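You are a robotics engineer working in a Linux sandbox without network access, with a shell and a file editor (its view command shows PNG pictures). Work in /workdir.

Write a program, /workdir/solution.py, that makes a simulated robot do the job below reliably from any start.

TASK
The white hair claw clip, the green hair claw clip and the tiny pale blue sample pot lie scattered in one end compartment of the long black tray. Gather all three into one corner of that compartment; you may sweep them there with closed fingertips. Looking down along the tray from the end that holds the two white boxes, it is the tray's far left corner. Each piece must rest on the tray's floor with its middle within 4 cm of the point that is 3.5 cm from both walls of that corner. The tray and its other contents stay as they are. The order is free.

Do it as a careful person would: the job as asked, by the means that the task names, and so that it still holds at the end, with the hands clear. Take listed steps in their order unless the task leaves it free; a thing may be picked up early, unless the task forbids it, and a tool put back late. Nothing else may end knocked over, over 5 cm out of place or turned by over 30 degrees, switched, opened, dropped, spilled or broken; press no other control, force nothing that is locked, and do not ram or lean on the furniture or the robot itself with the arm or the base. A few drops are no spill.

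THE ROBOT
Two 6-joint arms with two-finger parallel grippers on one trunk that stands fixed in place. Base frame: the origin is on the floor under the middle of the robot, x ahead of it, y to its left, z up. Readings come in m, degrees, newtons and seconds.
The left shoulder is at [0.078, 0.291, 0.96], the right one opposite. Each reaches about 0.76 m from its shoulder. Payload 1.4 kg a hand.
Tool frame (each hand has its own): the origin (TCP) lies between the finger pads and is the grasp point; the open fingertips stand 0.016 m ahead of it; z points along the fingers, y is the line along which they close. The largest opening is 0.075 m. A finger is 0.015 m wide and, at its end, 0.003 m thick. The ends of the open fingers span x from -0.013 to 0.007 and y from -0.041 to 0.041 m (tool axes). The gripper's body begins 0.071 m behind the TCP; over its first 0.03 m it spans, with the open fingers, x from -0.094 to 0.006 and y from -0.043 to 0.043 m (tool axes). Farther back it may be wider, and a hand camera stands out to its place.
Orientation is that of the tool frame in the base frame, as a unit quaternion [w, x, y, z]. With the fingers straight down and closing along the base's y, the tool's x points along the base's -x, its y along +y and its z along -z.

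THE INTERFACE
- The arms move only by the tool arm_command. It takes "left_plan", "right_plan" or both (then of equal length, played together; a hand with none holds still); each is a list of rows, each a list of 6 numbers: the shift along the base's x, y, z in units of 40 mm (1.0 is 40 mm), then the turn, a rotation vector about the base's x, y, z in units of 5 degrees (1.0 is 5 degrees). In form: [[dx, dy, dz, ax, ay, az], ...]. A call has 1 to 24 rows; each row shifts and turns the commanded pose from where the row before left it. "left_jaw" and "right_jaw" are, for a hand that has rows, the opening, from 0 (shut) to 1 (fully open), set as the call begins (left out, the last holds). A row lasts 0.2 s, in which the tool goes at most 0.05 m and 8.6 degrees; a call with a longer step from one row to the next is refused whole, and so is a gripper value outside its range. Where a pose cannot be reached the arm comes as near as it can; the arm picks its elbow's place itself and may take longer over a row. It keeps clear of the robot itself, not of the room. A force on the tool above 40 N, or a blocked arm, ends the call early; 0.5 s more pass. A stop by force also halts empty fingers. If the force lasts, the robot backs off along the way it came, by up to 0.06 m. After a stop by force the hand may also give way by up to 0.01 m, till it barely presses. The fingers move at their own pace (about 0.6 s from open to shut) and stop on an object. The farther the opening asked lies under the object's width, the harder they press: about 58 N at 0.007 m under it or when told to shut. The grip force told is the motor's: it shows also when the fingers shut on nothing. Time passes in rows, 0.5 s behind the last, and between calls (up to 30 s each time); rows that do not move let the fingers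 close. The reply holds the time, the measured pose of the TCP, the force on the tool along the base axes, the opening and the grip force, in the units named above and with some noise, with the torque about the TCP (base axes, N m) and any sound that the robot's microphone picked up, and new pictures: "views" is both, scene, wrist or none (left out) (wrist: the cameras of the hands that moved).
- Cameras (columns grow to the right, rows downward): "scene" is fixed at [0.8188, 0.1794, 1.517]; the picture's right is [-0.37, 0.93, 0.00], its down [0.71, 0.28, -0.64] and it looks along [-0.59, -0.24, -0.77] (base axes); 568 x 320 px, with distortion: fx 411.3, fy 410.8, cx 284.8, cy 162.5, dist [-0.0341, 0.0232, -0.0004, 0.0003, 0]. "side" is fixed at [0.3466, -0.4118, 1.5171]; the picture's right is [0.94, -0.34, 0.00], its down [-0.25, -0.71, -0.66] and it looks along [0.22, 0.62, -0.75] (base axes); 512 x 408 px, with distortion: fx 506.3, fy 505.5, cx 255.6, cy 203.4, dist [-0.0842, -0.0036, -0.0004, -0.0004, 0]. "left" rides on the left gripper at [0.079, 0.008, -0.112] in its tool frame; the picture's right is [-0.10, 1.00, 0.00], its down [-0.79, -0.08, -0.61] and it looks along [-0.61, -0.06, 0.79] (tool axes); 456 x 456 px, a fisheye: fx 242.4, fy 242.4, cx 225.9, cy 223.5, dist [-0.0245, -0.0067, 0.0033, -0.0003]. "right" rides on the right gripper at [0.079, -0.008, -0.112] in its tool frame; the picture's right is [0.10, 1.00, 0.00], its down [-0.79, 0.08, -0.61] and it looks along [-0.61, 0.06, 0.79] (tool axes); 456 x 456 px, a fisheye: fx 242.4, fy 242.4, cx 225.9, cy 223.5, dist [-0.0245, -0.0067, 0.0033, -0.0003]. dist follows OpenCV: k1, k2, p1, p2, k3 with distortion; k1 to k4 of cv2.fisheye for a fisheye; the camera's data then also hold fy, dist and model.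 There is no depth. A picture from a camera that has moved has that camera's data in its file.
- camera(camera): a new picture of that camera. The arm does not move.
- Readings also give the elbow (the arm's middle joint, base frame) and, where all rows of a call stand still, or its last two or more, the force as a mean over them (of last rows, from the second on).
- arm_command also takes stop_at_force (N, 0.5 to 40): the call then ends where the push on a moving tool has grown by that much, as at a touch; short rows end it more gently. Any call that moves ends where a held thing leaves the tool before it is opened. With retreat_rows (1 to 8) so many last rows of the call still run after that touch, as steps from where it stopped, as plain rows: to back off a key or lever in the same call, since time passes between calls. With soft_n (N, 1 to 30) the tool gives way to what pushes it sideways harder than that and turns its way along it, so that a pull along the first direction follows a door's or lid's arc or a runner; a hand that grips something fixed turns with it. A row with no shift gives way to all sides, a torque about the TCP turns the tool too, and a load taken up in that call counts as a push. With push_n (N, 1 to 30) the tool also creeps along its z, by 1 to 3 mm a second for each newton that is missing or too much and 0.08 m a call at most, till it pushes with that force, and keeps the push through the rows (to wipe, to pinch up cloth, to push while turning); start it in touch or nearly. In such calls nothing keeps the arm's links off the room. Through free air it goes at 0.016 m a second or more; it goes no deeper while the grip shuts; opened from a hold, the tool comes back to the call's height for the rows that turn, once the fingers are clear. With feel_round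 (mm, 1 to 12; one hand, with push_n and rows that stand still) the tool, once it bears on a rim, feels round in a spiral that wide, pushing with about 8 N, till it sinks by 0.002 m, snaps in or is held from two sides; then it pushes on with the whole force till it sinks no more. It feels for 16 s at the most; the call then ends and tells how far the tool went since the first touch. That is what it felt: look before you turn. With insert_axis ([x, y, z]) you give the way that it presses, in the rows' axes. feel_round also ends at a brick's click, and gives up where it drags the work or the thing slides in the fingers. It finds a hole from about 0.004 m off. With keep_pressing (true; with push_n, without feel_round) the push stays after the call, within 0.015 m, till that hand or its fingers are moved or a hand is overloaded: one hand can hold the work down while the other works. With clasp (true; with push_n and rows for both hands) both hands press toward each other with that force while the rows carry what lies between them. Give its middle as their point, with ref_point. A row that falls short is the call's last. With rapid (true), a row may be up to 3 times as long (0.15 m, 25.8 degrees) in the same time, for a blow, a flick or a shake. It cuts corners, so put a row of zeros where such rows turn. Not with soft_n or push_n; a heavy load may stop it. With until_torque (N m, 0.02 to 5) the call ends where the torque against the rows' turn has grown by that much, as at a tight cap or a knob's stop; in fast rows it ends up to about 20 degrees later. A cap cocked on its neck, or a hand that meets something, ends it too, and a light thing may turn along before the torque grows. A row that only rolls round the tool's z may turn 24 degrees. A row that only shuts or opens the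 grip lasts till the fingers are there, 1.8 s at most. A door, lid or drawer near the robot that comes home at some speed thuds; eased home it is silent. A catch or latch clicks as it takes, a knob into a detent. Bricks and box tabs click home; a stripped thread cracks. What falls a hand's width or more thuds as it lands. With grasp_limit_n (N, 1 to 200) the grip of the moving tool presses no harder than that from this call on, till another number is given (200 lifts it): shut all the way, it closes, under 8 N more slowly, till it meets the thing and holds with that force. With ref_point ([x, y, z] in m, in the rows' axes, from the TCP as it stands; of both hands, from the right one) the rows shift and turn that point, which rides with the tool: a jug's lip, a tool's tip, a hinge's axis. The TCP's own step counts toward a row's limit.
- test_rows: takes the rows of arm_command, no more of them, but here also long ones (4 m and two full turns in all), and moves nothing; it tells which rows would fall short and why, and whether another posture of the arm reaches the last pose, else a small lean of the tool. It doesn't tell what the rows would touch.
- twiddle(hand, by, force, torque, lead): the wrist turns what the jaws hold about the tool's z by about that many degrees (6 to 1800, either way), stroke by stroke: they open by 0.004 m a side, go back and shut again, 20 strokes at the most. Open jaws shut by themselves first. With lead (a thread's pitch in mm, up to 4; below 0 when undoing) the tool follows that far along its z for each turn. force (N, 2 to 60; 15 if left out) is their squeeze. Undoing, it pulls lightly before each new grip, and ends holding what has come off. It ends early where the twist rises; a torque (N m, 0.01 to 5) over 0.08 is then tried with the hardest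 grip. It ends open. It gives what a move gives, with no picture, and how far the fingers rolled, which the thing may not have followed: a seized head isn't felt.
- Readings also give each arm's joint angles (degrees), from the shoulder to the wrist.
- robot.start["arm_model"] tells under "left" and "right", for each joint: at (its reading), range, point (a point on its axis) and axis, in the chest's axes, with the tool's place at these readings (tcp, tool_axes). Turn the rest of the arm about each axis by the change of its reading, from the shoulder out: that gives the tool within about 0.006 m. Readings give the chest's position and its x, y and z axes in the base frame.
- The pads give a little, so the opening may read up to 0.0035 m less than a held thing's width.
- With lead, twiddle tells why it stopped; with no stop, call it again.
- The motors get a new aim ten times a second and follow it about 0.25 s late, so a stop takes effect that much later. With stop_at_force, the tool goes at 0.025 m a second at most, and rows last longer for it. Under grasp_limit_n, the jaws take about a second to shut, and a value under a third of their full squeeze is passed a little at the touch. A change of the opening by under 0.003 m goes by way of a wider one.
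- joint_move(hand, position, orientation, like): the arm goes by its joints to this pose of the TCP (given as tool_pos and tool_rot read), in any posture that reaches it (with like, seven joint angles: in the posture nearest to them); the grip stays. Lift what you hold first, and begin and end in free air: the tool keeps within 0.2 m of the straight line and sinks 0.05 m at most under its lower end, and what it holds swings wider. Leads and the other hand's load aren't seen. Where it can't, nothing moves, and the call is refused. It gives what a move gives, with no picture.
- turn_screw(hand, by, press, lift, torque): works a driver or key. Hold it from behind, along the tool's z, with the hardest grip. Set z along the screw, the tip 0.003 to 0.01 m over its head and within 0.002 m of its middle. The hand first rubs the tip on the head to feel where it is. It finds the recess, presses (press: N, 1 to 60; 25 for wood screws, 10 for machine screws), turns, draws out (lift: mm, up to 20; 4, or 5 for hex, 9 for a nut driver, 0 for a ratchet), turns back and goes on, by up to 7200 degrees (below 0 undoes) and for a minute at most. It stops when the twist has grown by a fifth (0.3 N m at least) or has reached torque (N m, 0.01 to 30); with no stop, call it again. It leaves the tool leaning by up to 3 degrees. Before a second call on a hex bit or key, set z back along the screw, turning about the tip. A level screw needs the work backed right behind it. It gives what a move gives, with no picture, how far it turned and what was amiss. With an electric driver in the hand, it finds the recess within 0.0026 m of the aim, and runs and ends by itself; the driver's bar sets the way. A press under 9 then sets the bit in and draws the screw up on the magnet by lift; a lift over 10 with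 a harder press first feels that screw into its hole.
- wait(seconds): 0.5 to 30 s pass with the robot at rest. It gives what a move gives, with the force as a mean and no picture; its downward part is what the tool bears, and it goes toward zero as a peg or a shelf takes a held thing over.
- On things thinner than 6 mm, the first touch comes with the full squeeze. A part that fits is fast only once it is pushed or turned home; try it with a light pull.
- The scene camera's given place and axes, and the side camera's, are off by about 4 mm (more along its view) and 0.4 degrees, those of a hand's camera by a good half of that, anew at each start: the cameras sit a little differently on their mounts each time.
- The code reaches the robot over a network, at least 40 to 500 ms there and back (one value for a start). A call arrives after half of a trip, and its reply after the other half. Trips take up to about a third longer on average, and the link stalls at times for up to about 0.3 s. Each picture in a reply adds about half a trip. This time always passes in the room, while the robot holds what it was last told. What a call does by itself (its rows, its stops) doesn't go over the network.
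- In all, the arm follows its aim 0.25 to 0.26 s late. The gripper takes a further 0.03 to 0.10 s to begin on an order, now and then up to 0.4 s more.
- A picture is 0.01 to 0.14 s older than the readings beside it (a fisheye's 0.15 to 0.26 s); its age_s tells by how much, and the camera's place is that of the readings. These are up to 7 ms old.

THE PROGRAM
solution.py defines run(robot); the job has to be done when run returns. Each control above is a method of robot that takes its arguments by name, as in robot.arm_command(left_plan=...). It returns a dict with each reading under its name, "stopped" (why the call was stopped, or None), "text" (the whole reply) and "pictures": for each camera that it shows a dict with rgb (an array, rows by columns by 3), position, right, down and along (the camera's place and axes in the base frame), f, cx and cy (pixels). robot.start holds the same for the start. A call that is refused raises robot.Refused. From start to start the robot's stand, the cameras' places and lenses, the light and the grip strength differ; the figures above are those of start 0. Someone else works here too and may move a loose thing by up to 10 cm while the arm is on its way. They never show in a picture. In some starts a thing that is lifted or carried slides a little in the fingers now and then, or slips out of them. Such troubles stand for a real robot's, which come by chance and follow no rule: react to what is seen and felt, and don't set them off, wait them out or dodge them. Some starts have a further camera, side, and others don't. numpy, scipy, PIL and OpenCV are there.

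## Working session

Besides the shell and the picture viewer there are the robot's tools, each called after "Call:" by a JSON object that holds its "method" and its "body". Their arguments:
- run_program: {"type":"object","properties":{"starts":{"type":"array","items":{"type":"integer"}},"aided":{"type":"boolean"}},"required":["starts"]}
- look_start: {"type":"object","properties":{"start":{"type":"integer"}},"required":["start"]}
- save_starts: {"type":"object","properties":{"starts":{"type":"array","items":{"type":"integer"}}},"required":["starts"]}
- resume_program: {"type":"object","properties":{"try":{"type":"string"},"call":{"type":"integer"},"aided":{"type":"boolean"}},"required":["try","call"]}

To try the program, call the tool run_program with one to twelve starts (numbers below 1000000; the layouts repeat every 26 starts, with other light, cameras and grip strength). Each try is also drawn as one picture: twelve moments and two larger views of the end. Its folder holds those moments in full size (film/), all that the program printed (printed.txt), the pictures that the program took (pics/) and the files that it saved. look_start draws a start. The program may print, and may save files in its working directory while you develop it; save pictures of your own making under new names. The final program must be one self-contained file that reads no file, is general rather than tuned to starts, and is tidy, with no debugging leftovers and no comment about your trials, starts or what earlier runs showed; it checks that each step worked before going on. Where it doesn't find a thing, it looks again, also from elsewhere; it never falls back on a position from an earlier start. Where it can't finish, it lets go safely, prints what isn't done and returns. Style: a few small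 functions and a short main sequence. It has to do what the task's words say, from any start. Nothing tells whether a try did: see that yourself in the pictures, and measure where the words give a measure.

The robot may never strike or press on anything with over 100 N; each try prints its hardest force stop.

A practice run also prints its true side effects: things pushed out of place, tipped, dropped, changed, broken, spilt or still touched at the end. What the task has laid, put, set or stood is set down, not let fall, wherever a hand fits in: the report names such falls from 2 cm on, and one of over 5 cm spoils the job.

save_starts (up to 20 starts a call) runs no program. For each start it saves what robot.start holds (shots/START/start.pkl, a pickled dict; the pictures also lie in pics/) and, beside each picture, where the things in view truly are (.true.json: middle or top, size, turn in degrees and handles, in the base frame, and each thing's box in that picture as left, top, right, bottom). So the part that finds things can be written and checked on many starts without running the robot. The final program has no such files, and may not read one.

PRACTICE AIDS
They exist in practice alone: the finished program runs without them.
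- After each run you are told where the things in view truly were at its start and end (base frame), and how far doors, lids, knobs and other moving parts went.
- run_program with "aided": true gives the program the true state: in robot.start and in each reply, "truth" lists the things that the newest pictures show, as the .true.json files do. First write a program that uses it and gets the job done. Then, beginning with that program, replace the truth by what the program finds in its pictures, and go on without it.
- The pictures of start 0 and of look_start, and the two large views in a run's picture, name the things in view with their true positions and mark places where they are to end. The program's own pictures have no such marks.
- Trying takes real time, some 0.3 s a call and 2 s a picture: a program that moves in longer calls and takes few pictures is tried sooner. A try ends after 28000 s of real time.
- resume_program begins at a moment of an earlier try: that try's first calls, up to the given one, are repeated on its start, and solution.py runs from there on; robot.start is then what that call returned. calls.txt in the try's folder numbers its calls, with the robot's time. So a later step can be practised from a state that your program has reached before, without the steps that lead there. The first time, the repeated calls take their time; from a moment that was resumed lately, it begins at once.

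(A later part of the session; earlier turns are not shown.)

Call:
{"method": "run_program", "body": {"starts": [8,9,10,11,12,13,14,15], "aided": true}}

```text
start 8: the program ran to its end; ended at 373 s after 78 calls; force stops 0; side effects: none; picture: runs/008_start8/film.png
truly, at the start (base frame, m): sample pot middle [0.5, 0.061, 0.808], turned -90.0 degrees; lift-out tray lash compartment top [0.5, 0.031, 0.803], turned -90.0 degrees; hair claw clip middle [0.459, 0.005, 0.816], turned -90.0 degrees; hair claw clip middle [0.453, 0.051, 0.815], turned -90.0 degrees; hoop earring middle [0.463, 0.145, 0.805], turned -80.0 degrees; hair claw jaw middle [0.463, 0.051, 0.812], turned to -0.0 degrees (shut 0.0, open 50.0); lift-out tray middle [0.5, 0.15, 0.826], turned -90.0 degrees; hair claw jaw middle [0.47, 0.005, 0.813], turned to -0.0 degrees (shut 0.0, open 50.0); sample pot lid middle [0.5, 0.061, 0.814], turned -90.0 degrees; blotting sheet box middle [0.466, 0.269, 0.814], turned -91.0 degrees; earring card middle [0.528, 0.15, 0.803], turned -76.0 degrees; hoop earring middle [0.531, 0.154, 0.805], turned 180.0 degrees; nail gem box middle [0.534, 0.269, 0.814], turned -89.0 degrees; bronzer compact lid middle [0.69, 0.1, 0.813], turned to -0.0 degrees (shut 0.0, open 120.0); bronzer compact middle [0.69, 0.1, 0.804], turned -90.0 degrees; rinsing bowl middle [0.69, 0.24, 0.828], turned -90.0 degrees
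truly, at the end (base frame, m): sample pot middle [0.525, 0.065, 0.808], turned -91.0 degrees; lift-out tray lash compartment top [0.5, 0.031, 0.803], turned -90.0 degrees; hair claw clip middle [0.539, -0.004, 0.816], turned -95.0 degrees; hair claw clip middle [0.501, 0.057, 0.815], turned -77.0 degrees; sample pot lid middle [0.525, 0.065, 0.814], turned -91.0 degrees; hair claw jaw middle [0.511, 0.059, 0.812], turned to -0.0 degrees (shut 0.0, open 50.0); lift-out tray middle [0.5, 0.15, 0.826], turned -90.0 degrees; earring card middle [0.528, 0.15, 0.803], turned -76.0 degrees; hoop earring middle [0.531, 0.154, 0.805], turned -180.0 degrees; hair claw jaw middle [0.55, -0.005, 0.813], turned to -0.0 degrees (shut 0.0, open 50.0); hoop earring middle [0.463, 0.145, 0.805], turned -80.0 degrees; bronzer compact lid middle [0.69, 0.1, 0.813], turned to -0.0 degrees (shut 0.0, open 120.0); bronzer compact middle [0.69, 0.1, 0.804], turned -90.0 degrees; nail gem box middle [0.534, 0.269, 0.814], turned -89.0 degrees; blotting sheet box middle [0.466, 0.269, 0.814], turned -91.0 degrees; rinsing bowl middle [0.69, 0.24, 0.828], turned -90.0 degrees
truly, parts that move: hair claw jaw turns from 0 (shut) to 50 (open) degrees: -0 at the start, -0 to -0 on the way, -0 at the end; hair claw jaw turns from 0 (shut) to 50 (open) degrees: -0 at the start, -0 to -0 on the way, -0 at the end; bronzer compact lid turns from 0 (shut) to 120 (open) degrees: -0 at the start, -0 to -0 on the way, -0 at the end; make-up case left latch turns from 0 (shut) to 120 (open) degrees: -0 at the start, -0 to -0 on the way, -0 at the end; hair claw jaw turns from 0 (shut) to 50 (open) degrees: -0 at the start, -0 to -0 on the way, -0 at the end; hair claw jaw turns from 0 (shut) to 50 (open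) degrees: -0 at the start, -0 to -0 on the way, -0 at the end; hair claw jaw turns from 0 (shut) to 50 (open) degrees: -0 at the start, -0 to -0 on the way, -0 at the end; hair claw jaw turns from 0 (shut) to 50 (open) degrees: -0 at the start, -0 to -0 on the way, -0 at the end
Not done: not seen in the corner: white clip, sample pot.

start 9: the program ran to its end; ended at 173 s after 54 calls; force stops 0; side effects: none; picture: runs/008_start9/film.png
truly, at the start (base frame, m): sample pot middle [0.5, -0.039, 0.808], turned -90.0 degrees; lift-out tray lash compartment top [0.5, -0.069, 0.803], turned -90.0 degrees; hair claw clip middle [0.459, -0.095, 0.816], turned -90.0 degrees; hair claw clip middle [0.453, -0.049, 0.815], turned -90.0 degrees; hoop earring middle [0.463, 0.045, 0.805], turned -80.0 degrees; hair claw jaw middle [0.47, -0.095, 0.813], turned to -0.0 degrees (shut 0.0, open 50.0); hair claw jaw middle [0.463, -0.049, 0.812], turned to -0.0 degrees (shut 0.0, open 50.0); blotting sheet box middle [0.466, 0.169, 0.814], turned -91.0 degrees; lift-out tray middle [0.5, 0.05, 0.826], turned -90.0 degrees; sample pot lid middle [0.5, -0.039, 0.814], turned -90.0 degrees; earring card middle [0.528, 0.05, 0.803], turned -76.0 degrees; hoop earring middle [0.531, 0.054, 0.805], turned 180.0 degrees; nail gem box middle [0.534, 0.169, 0.814], turned -89.0 degrees
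truly, at the end (base frame, m): sample pot middle [0.526, -0.104, 0.808], turned -91.0 degrees; lift-out tray lash compartment top [0.5, -0.069, 0.803], turned -90.0 degrees; hair claw clip middle [0.539, -0.086, 0.816], turned -80.0 degrees; hair claw clip middle [0.504, -0.092, 0.815], turned -113.0 degrees; lift-out tray middle [0.5, 0.05, 0.826], turned -90.0 degrees; hair claw jaw middle [0.513, -0.097, 0.812], turned to -0.0 degrees (shut 0.0, open 50.0); hoop earring middle [0.463, 0.045, 0.805], turned -80.0 degrees; hair claw jaw middle [0.55, -0.085, 0.813], turned to -0.0 degrees (shut 0.0, open 50.0); sample pot lid middle [0.526, -0.104, 0.814], turned -91.0 degrees; earring card middle [0.528, 0.05, 0.803], turned -76.0 degrees; hoop earring middle [0.531, 0.054, 0.805], turned -180.0 degrees; blotting sheet box middle [0.466, 0.169, 0.814], turned -91.0 degrees; nail gem box middle [0.534, 0.169, 0.814], turned -89.0 degrees; bronzer compact lid middle [0.69, 0.0, 0.813], turned to -0.0 degrees (shut 0.0, open 120.0); bronzer compact middle [0.69, 0.0, 0.804], turned -90.0 degrees; rinsing bowl middle [0.69, 0.14, 0.828], turned -90.0 degrees
truly, parts that move: hair claw jaw turns from 0 (shut) to 50 (open) degrees: -0 at the start, -0 to -0 on the way, -0 at the end; hair claw jaw turns from 0 (shut) to 50 (open) degrees: -0 at the start, -0 to -0 on the way, -0 at the end; straightener arm turns from 0 (shut) to 7 (open) degrees: -0 at the start, -0 to -0 on the way, -0 at the end; bronzer compact lid turns from 0 (shut) to 120 (open) degrees: -0 at the start, -0 to -0 on the way, -0 at the end; hair claw jaw turns from 0 (shut) to 50 (open) degrees: -0 at the start, -0 to -0 on the way, -0 at the end; hair claw jaw turns from 0 (shut) to 50 (open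) degrees: -0 at the start, -0 to -0 on the way, -0 at the end; hair claw jaw turns from 0 (shut) to 50 (open) degrees: -0 at the start, -0 to -0 on the way, -0 at the end; hair claw jaw turns from 0 (shut) to 50 (open) degrees: -0 at the start, -0 to -0 on the way, -0 at the end
All three pieces are in the corner.

start 10: the program ran to its end; ended at 289 s after 79 calls; force stops 0; side effects: none; picture: runs/008_start10/film.png
truly, at the start (base frame, m): sample pot middle [0.55, -0.039, 0.808], turned -90.0 degrees; lift-out tray lash compartment top [0.55, -0.069, 0.803], turned -90.0 degrees; hair claw clip middle [0.509, -0.095, 0.816], turned -90.0 degrees; hair claw clip middle [0.503, -0.049, 0.815], turned -90.0 degrees; hair claw jaw middle [0.52, -0.095, 0.813], turned to -0.0 degrees (shut 0.0, open 50.0); hair claw jaw middle [0.513, -0.049, 0.812], turned to -0.0 degrees (shut 0.0, open 50.0); hoop earring middle [0.513, 0.045, 0.805], turned -80.0 degrees; blotting sheet box middle [0.516, 0.169, 0.814], turned -91.0 degrees; sample pot lid middle [0.55, -0.039, 0.814], turned -90.0 degrees; lift-out tray middle [0.55, 0.05, 0.826], turned -90.0 degrees; earring card middle [0.578, 0.05, 0.803], turned -76.0 degrees; hoop earring middle [0.581, 0.054, 0.805], turned 180.0 degrees; nail gem box middle [0.584, 0.169, 0.814], turned -89.0 degrees
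truly, at the end (base frame, m): sample pot middle [0.574, -0.065, 0.808], turned -70.0 degrees; lift-out tray lash compartment top [0.55, -0.069, 0.803], turned -90.0 degrees; hair claw clip middle [0.591, -0.098, 0.816], turned -94.0 degrees; hair claw clip middle [0.568, -0.095, 0.815], turned -66.0 degrees; hair claw jaw middle [0.578, -0.091, 0.812], turned to -0.0 degrees (shut 0.0, open 50.0); hair claw jaw middle [0.601, -0.099, 0.813], turned to -0.0 degrees (shut 0.0, open 50.0); sample pot lid middle [0.574, -0.065, 0.814], turned -70.0 degrees; lift-out tray middle [0.55, 0.05, 0.826], turned -90.0 degrees; earring card middle [0.578, 0.05, 0.803], turned -76.0 degrees; hoop earring middle [0.581, 0.054, 0.805], turned -180.0 degrees; hoop earring middle [0.513, 0.045, 0.805], turned -80.0 degrees; bronzer compact lid middle [0.74, 0.0, 0.813], turned to -0.0 degrees (shut 0.0, open 120.0); bronzer compact middle [0.74, 0.0, 0.804], turned -90.0 degrees; blotting sheet box middle [0.516, 0.169, 0.814], turned -91.0 degrees; brow gel cap middle [0.83, -0.009, 0.808], turned 90.0 degrees; nail gem box middle [0.584, 0.169, 0.814], turned -89.0 degrees
truly, parts that move: hair claw jaw turns from 0 (shut) to 50 (open) degrees: -0 at the start, -0 to -0 on the way, -0 at the end; hair claw jaw turns from 0 (shut) to 50 (open) degrees: -0 at the start, -0 to -0 on the way, -0 at the end; straightener arm turns from 0 (shut) to 7 (open) degrees: -0 at the start, -0 to -0 on the way, -0 at the end; bronzer compact lid turns from 0 (shut) to 120 (open) degrees: -0 at the start, -0 to -0 on the way, -0 at the end; hair claw jaw turns from 0 (shut) to 50 (open) degrees: -0 at the start, -0 to -0 on the way, -0 at the end; hair claw jaw turns from 0 (shut) to 50 (open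) degrees: -0 at the start, -0 to -0 on the way, -0 at the end; hair claw jaw turns from 0 (shut) to 50 (open) degrees: -0 at the start, -0 to -0 on the way, -0 at the end; hair claw jaw turns from 0 (shut) to 50 (open) degrees: -0 at the start, -0 to -0 on the way, -0 at the end
All three pieces are in the corner.

start 11: the program ran to its end; ended at 267 s after 79 calls; force stops 0; side effects: none; picture: runs/008_start11/film.png
truly, at the start (base frame, m): lift-out tray lash compartment top [0.5, -0.019, 0.803], turned -90.0 degrees; hair claw clip middle [0.459, -0.045, 0.816], turned -90.0 degrees; hair claw clip middle [0.453, 0.001, 0.815], turned -90.0 degrees; hoop earring middle [0.463, 0.095, 0.805], turned -80.0 degrees; hair claw jaw middle [0.463, 0.001, 0.812], turned to -0.0 degrees (shut 0.0, open 50.0); blotting sheet box middle [0.466, 0.219, 0.814], turned -91.0 degrees; lift-out tray middle [0.5, 0.1, 0.826], turned -90.0 degrees; hair claw jaw middle [0.47, -0.045, 0.813], turned to -0.0 degrees (shut 0.0, open 50.0); sample pot lid middle [0.5, 0.011, 0.814], turned -90.0 degrees; earring card middle [0.528, 0.1, 0.803], turned -76.0 degrees; hoop earring middle [0.531, 0.104, 0.805], turned 180.0 degrees; nail gem box middle [0.534, 0.219, 0.814], turned -89.0 degrees
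truly, at the end (base frame, m): lift-out tray lash compartment top [0.5, -0.019, 0.803], turned -90.0 degrees; hair claw clip middle [0.514, -0.054, 0.816], turned -99.0 degrees; hair claw clip middle [0.529, -0.012, 0.815], turned -96.0 degrees; lift-out tray middle [0.5, 0.1, 0.826], turned -90.0 degrees; hair claw jaw middle [0.54, -0.013, 0.812], turned to -0.0 degrees (shut 0.0, open 50.0); hoop earring middle [0.463, 0.095, 0.805], turned -80.0 degrees; earring card middle [0.528, 0.1, 0.803], turned -76.0 degrees; hoop earring middle [0.531, 0.104, 0.805], turned -180.0 degrees; sample pot lid middle [0.541, -0.051, 0.814], turned -90.0 degrees; hair claw jaw middle [0.525, -0.056, 0.813], turned to -0.0 degrees (shut 0.0, open 50.0); blotting sheet box middle [0.466, 0.219, 0.814], turned -91.0 degrees; nail gem box middle [0.534, 0.219, 0.814], turned -89.0 degrees; bronzer compact lid middle [0.69, 0.05, 0.813], turned to -0.0 degrees (shut 0.0, open 120.0); bronzer compact middle [0.69, 0.05, 0.804], turned -90.0 degrees; rinsing bowl middle [0.69, 0.19, 0.828], turned -90.0 degrees; brow gel cap middle [0.78, 0.041, 0.808], turned 90.0 degrees
truly, parts that move: hair claw jaw turns from 0 (shut) to 50 (open) degrees: -0 at the start, -0 to -0 on the way, -0 at the end; hair claw jaw turns from 0 (shut) to 50 (open) degrees: -0 at the start, -0 to -0 on the way, -0 at the end; straightener arm turns from 0 (shut) to 7 (open) degrees: -0 at the start, -0 to -0 on the way, -0 at the end; bronzer compact lid turns from 0 (shut) to 120 (open) degrees: -0 at the start, -0 to -0 on the way, -0 at the end; hair claw jaw turns from 0 (shut) to 50 (open) degrees: -0 at the start, -0 to -0 on the way, -0 at the end; hair claw jaw turns from 0 (shut) to 50 (open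) degrees: -0 at the start, -0 to -0 on the way, -0 at the end; hair claw jaw turns from 0 (shut) to 50 (open) degrees: -0 at the start, -0 to -0 on the way, -0 at the end; hair claw jaw turns from 0 (shut) to 50 (open) degrees: -0 at the start, -0 to -0 on the way, -0 at the end
All three pieces are in the corner.

start 12: the program ran to its end; ended at 187 s after 52 calls; force stops 0; side effects: none; picture: runs/008_start12/film.png
truly, at the start (base frame, m): sample pot middle [0.5, 0.061, 0.808], turned -90.0 degrees; lift-out tray lash compartment top [0.5, 0.031, 0.803], turned -90.0 degrees; hair claw clip middle [0.459, 0.005, 0.816], turned -90.0 degrees; hair claw clip middle [0.453, 0.051, 0.815], turned -90.0 degrees; hoop earring middle [0.463, 0.145, 0.805], turned -80.0 degrees; hair claw jaw middle [0.463, 0.051, 0.812], turned to -0.0 degrees (shut 0.0, open 50.0); blotting sheet box middle [0.466, 0.269, 0.814], turned -91.0 degrees; lift-out tray middle [0.5, 0.15, 0.826], turned -90.0 degrees; hair claw jaw middle [0.47, 0.005, 0.813], turned to -0.0 degrees (shut 0.0, open 50.0); sample pot lid middle [0.5, 0.061, 0.814], turned -90.0 degrees; earring card middle [0.528, 0.15, 0.803], turned -76.0 degrees; hoop earring middle [0.531, 0.154, 0.805], turned 180.0 degrees; nail gem box middle [0.534, 0.269, 0.814], turned -89.0 degrees; rinsing bowl middle [0.69, 0.24, 0.828], turned -90.0 degrees; bronzer compact lid middle [0.69, 0.1, 0.813], turned to -0.0 degrees (shut 0.0, open 120.0); bronzer compact middle [0.69, 0.1, 0.804], turned -90.0 degrees
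truly, at the end (base frame, m): sample pot middle [0.551, 0.013, 0.808], turned -90.0 degrees; lift-out tray lash compartment top [0.5, 0.031, 0.803], turned -90.0 degrees; hair claw clip middle [0.521, -0.007, 0.816], turned -100.0 degrees; hair claw clip middle [0.52, 0.031, 0.815], turned -111.0 degrees; hair claw jaw middle [0.53, 0.027, 0.812], turned to -0.0 degrees (shut 0.0, open 50.0); lift-out tray middle [0.5, 0.15, 0.826], turned -90.0 degrees; sample pot lid middle [0.551, 0.013, 0.814], turned -90.0 degrees; earring card middle [0.528, 0.15, 0.803], turned -76.0 degrees; hoop earring middle [0.531, 0.154, 0.805], turned -180.0 degrees; hair claw jaw middle [0.532, -0.009, 0.813], turned to -0.0 degrees (shut 0.0, open 50.0); hoop earring middle [0.463, 0.145, 0.805], turned -80.0 degrees; bronzer compact lid middle [0.69, 0.1, 0.813], turned to -0.0 degrees (shut 0.0, open 120.0); bronzer compact middle [0.69, 0.1, 0.804], turned -90.0 degrees; nail gem box middle [0.534, 0.269, 0.814], turned -89.0 degrees; blotting sheet box middle [0.466, 0.269, 0.814], turned -91.0 degrees; rinsing bowl middle [0.69, 0.24, 0.828], turned -90.0 degrees
truly, parts that move: hair claw jaw turns from 0 (shut) to 50 (open) degrees: -0 at the start, -0 to -0 on the way, -0 at the end; hair claw jaw turns from 0 (shut) to 50 (open) degrees: -0 at the start, -0 to -0 on the way, -0 at the end; bronzer compact lid turns from 0 (shut) to 120 (open) degrees: -0 at the start, -0 to -0 on the way, -0 at the end; hair claw jaw turns from 0 (shut) to 50 (open) degrees: -0 at the start, -0 to -0 on the way, -0 at the end; hair claw jaw turns from 0 (shut) to 50 (open) degrees: -0 at the start, -0 to -0 on the way, -0 at the end; hair claw jaw turns from 0 (shut) to 50 (open) degrees: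 -0 at the start, -0 to -0 on the way, -0 at the end; hair claw jaw turns from 0 (shut) to 50 (open) degrees: -0 at the start, -0 to -0 on the way, -0 at the end; hair claw jaw turns from 0 (shut) to 50 (open) degrees: -0 at the start, -0 to -0 on the way, -0 at the end
All three pieces are in the corner.

start 13: the program ran to its end; ended at 175 s after 54 calls; force stops 0; side effects: none; picture: runs/008_start13/film.png
truly, at the start (base frame, m): lift-out tray lash compartment top [0.5, -0.069, 0.803], turned -90.0 degrees; hair claw clip middle [0.459, -0.095, 0.816], turned -90.0 degrees; hair claw clip middle [0.453, -0.049, 0.815], turned -90.0 degrees; hoop earring middle [0.463, 0.045, 0.805], turned -80.0 degrees; hair claw jaw middle [0.463, -0.049, 0.812], turned to -0.0 degrees (shut 0.0, open 50.0); blotting sheet box middle [0.466, 0.169, 0.814], turned -91.0 degrees; lift-out tray middle [0.5, 0.05, 0.826], turned -90.0 degrees; hair claw jaw middle [0.47, -0.095, 0.813], turned to -0.0 degrees (shut 0.0, open 50.0); sample pot lid middle [0.5, -0.039, 0.814], turned -90.0 degrees; earring card middle [0.528, 0.05, 0.803], turned -76.0 degrees; hoop earring middle [0.531, 0.054, 0.805], turned 180.0 degrees; nail gem box middle [0.534, 0.169, 0.814], turned -89.0 degrees
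truly, at the end (base frame, m): lift-out tray lash compartment top [0.5, -0.069, 0.803], turned -90.0 degrees; hair claw clip middle [0.54, -0.094, 0.816], turned -90.0 degrees; hair claw clip middle [0.522, -0.062, 0.815], turned -101.0 degrees; hair claw jaw middle [0.532, -0.064, 0.812], turned to -0.0 degrees (shut 0.0, open 50.0); lift-out tray middle [0.5, 0.05, 0.826], turned -90.0 degrees; sample pot lid middle [0.519, -0.098, 0.814], turned -82.0 degrees; hoop earring middle [0.463, 0.045, 0.805], turned -80.0 degrees; earring card middle [0.528, 0.05, 0.803], turned -76.0 degrees; hair claw jaw middle [0.551, -0.094, 0.813], turned to -0.0 degrees (shut 0.0, open 50.0); hoop earring middle [0.531, 0.054, 0.805], turned -180.0 degrees; bronzer compact lid middle [0.69, 0.0, 0.813], turned to -0.0 degrees (shut 0.0, open 120.0); blotting sheet box middle [0.466, 0.169, 0.814], turned -91.0 degrees; nail gem box middle [0.534, 0.169, 0.814], turned -89.0 degrees; bronzer compact middle [0.69, 0.0, 0.804], turned -90.0 degrees; rinsing bowl middle [0.69, 0.14, 0.828], turned -90.0 degrees; brow gel cap middle [0.78, -0.009, 0.808], turned 90.0 degrees
truly, parts that move: hair claw jaw turns from 0 (shut) to 50 (open) degrees: -0 at the start, -0 to -0 on the way, -0 at the end; hair claw jaw turns from 0 (shut) to 50 (open) degrees: -0 at the start, -0 to -0 on the way, -0 at the end; straightener arm turns from 0 (shut) to 7 (open) degrees: -0 at the start, -0 to -0 on the way, -0 at the end; bronzer compact lid turns from 0 (shut) to 120 (open) degrees: -0 at the start, -0 to -0 on the way, -0 at the end; hair claw jaw turns from 0 (shut) to 50 (open) degrees: -0 at the start, -0 to -0 on the way, -0 at the end; hair claw jaw turns from 0 (shut) to 50 (open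) degrees: -0 at the start, -0 to -0 on the way, -0 at the end; hair claw jaw turns from 0 (shut) to 50 (open) degrees: -0 at the start, -0 to -0 on the way, -0 at the end; hair claw jaw turns from 0 (shut) to 50 (open) degrees: -0 at the start, -0 to -0 on the way, -0 at the end
All three pieces are in the corner.

start 14: the program ran to its end; ended at 198 s after 59 calls; force stops 0; side effects: none; picture: runs/008_start14/film.png
truly, at the start (base frame, m): lift-out tray lash compartment top [0.55, -0.069, 0.803], turned -90.0 degrees; hair claw clip middle [0.509, -0.095, 0.816], turned -90.0 degrees; hair claw clip middle [0.503, -0.049, 0.815], turned -90.0 degrees; hair claw jaw middle [0.52, -0.095, 0.813], turned to -0.0 degrees (shut 0.0, open 50.0); hoop earring middle [0.513, 0.045, 0.805], turned -80.0 degrees; hair claw jaw middle [0.513, -0.049, 0.812], turned to -0.0 degrees (shut 0.0, open 50.0); blotting sheet box middle [0.516, 0.169, 0.814], turned -91.0 degrees; lift-out tray middle [0.55, 0.05, 0.826], turned -90.0 degrees; sample pot lid middle [0.55, -0.039, 0.814], turned -90.0 degrees; earring card middle [0.578, 0.05, 0.803], turned -76.0 degrees; hoop earring middle [0.581, 0.054, 0.805], turned 180.0 degrees; nail gem box middle [0.584, 0.169, 0.814], turned -89.0 degrees
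truly, at the end (base frame, m): lift-out tray lash compartment top [0.551, -0.069, 0.803], turned -90.0 degrees; hair claw clip middle [0.582, -0.099, 0.816], turned -89.0 degrees; hair claw clip middle [0.563, -0.098, 0.815], turned -84.0 degrees; hair claw jaw middle [0.573, -0.098, 0.812], turned to -0.0 degrees (shut 0.0, open 50.0); hair claw jaw middle [0.593, -0.099, 0.813], turned to -0.0 degrees (shut 0.0, open 50.0); sample pot lid middle [0.565, -0.072, 0.814], turned -62.0 degrees; lift-out tray middle [0.55, 0.05, 0.826], turned -90.0 degrees; earring card middle [0.578, 0.05, 0.803], turned -76.0 degrees; hoop earring middle [0.581, 0.054, 0.805], turned -180.0 degrees; hoop earring middle [0.513, 0.045, 0.805], turned -80.0 degrees; bronzer compact lid middle [0.74, 0.0, 0.813], turned to -0.0 degrees (shut 0.0, open 120.0); bronzer compact middle [0.74, 0.0, 0.804], turned -90.0 degrees; blotting sheet box middle [0.516, 0.169, 0.814], turned -91.0 degrees; brow gel cap middle [0.83, -0.009, 0.808], turned 90.0 degrees; nail gem box middle [0.584, 0.169, 0.814], turned -89.0 degrees; brow gel middle [0.83, 0.011, 0.808], turned 90.0 degrees
truly, parts that move: hair claw jaw turns from 0 (shut) to 50 (open) degrees: -0 at the start, -0 to -0 on the way, -0 at the end; hair claw jaw turns from 0 (shut) to 50 (open) degrees: -0 at the start, -0 to -0 on the way, -0 at the end; straightener arm turns from 0 (shut) to 7 (open) degrees: -0 at the start, -0 to -0 on the way, -0 at the end; bronzer compact lid turns from 0 (shut) to 120 (open) degrees: -0 at the start, -0 to -0 on the way, -0 at the end; hair claw jaw turns from 0 (shut) to 50 (open) degrees: -0 at the start, -0 to -0 on the way, -0 at the end; hair claw jaw turns from 0 (shut) to 50 (open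) degrees: -0 at the start, -0 to -0 on the way, -0 at the end; hair claw jaw turns from 0 (shut) to 50 (open) degrees: -0 at the start, -0 to -0 on the way, -0 at the end; hair claw jaw turns from 0 (shut) to 50 (open) degrees: -0 at the start, -0 to -0 on the way, -0 at the end
All three pieces are in the corner.

start 15: the program ran to its end; ended at 324 s after 97 calls; force stops 0; side effects: none; picture: runs/008_start15/film.png
truly, at the start (base frame, m): sample pot middle [0.5, 0.011, 0.808], turned -90.0 degrees; lift-out tray lash compartment top [0.5, -0.019, 0.803], turned -90.0 degrees; hair claw clip middle [0.459, -0.045, 0.816], turned -90.0 degrees; hair claw clip middle [0.453, 0.001, 0.815], turned -90.0 degrees; hair claw jaw middle [0.47, -0.045, 0.813], turned to -0.0 degrees (shut 0.0, open 50.0); hair claw jaw middle [0.463, 0.001, 0.812], turned to -0.0 degrees (shut 0.0, open 50.0); hoop earring middle [0.463, 0.095, 0.805], turned -80.0 degrees; sample pot lid middle [0.5, 0.011, 0.814], turned -90.0 degrees; blotting sheet box middle [0.466, 0.219, 0.814], turned -91.0 degrees; lift-out tray middle [0.5, 0.1, 0.826], turned -90.0 degrees; earring card middle [0.528, 0.1, 0.803], turned -76.0 degrees; hoop earring middle [0.531, 0.104, 0.805], turned 180.0 degrees; nail gem box middle [0.534, 0.219, 0.814], turned -89.0 degrees
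truly, at the end (base frame, m): sample pot middle [0.546, -0.033, 0.808], turned -70.0 degrees; lift-out tray lash compartment top [0.5, -0.019, 0.803], turned -90.0 degrees; hair claw clip middle [0.52, -0.052, 0.816], turned -72.0 degrees; hair claw clip middle [0.52, -0.016, 0.815], turned -103.0 degrees; lift-out tray middle [0.5, 0.1, 0.826], turned -90.0 degrees; hair claw jaw middle [0.53, -0.019, 0.812], turned to -0.0 degrees (shut 0.0, open 50.0); sample pot lid middle [0.546, -0.033, 0.814], turned -70.0 degrees; hoop earring middle [0.463, 0.095, 0.805], turned -80.0 degrees; earring card middle [0.528, 0.1, 0.803], turned -76.0 degrees; hoop earring middle [0.531, 0.104, 0.805], turned 180.0 degrees; hair claw jaw middle [0.531, -0.049, 0.813], turned to -0.0 degrees (shut 0.0, open 50.0); blotting sheet box middle [0.466, 0.219, 0.814], turned -91.0 degrees; nail gem box middle [0.534, 0.219, 0.814], turned -89.0 degrees; bronzer compact lid middle [0.69, 0.05, 0.813], turned to -0.0 degrees (shut 0.0, open 120.0); bronzer compact middle [0.69, 0.05, 0.804], turned -90.0 degrees; rinsing bowl middle [0.69, 0.19, 0.828], turned -90.0 degrees
truly, parts that move: hair claw jaw turns from 0 (shut) to 50 (open) degrees: -0 at the start, -0 to -0 on the way, -0 at the end; hair claw jaw turns from 0 (shut) to 50 (open) degrees: -0 at the start, -0 to -0 on the way, -0 at the end; straightener arm turns from 0 (shut) to 7 (open) degrees: -0 at the start, -0 to -0 on the way, -0 at the end; bronzer compact lid turns from 0 (shut) to 120 (open) degrees: -0 at the start, -0 to -0 on the way, -0 at the end; hair claw jaw turns from 0 (shut) to 50 (open) degrees: -0 at the start, -0 to -0 on the way, -0 at the end; hair claw jaw turns from 0 (shut) to 50 (open)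 degrees: -0 at the start, -0 to -0 on the way, -0 at the end; hair claw jaw turns from 0 (shut) to 50 (open) degrees: -0 at the start, -0 to -0 on the way, -0 at the end; hair claw jaw turns from 0 (shut) to 50 (open) degrees: -0 at the start, -0 to -0 on the way, -0 at the end
All three pieces are in the corner.
```

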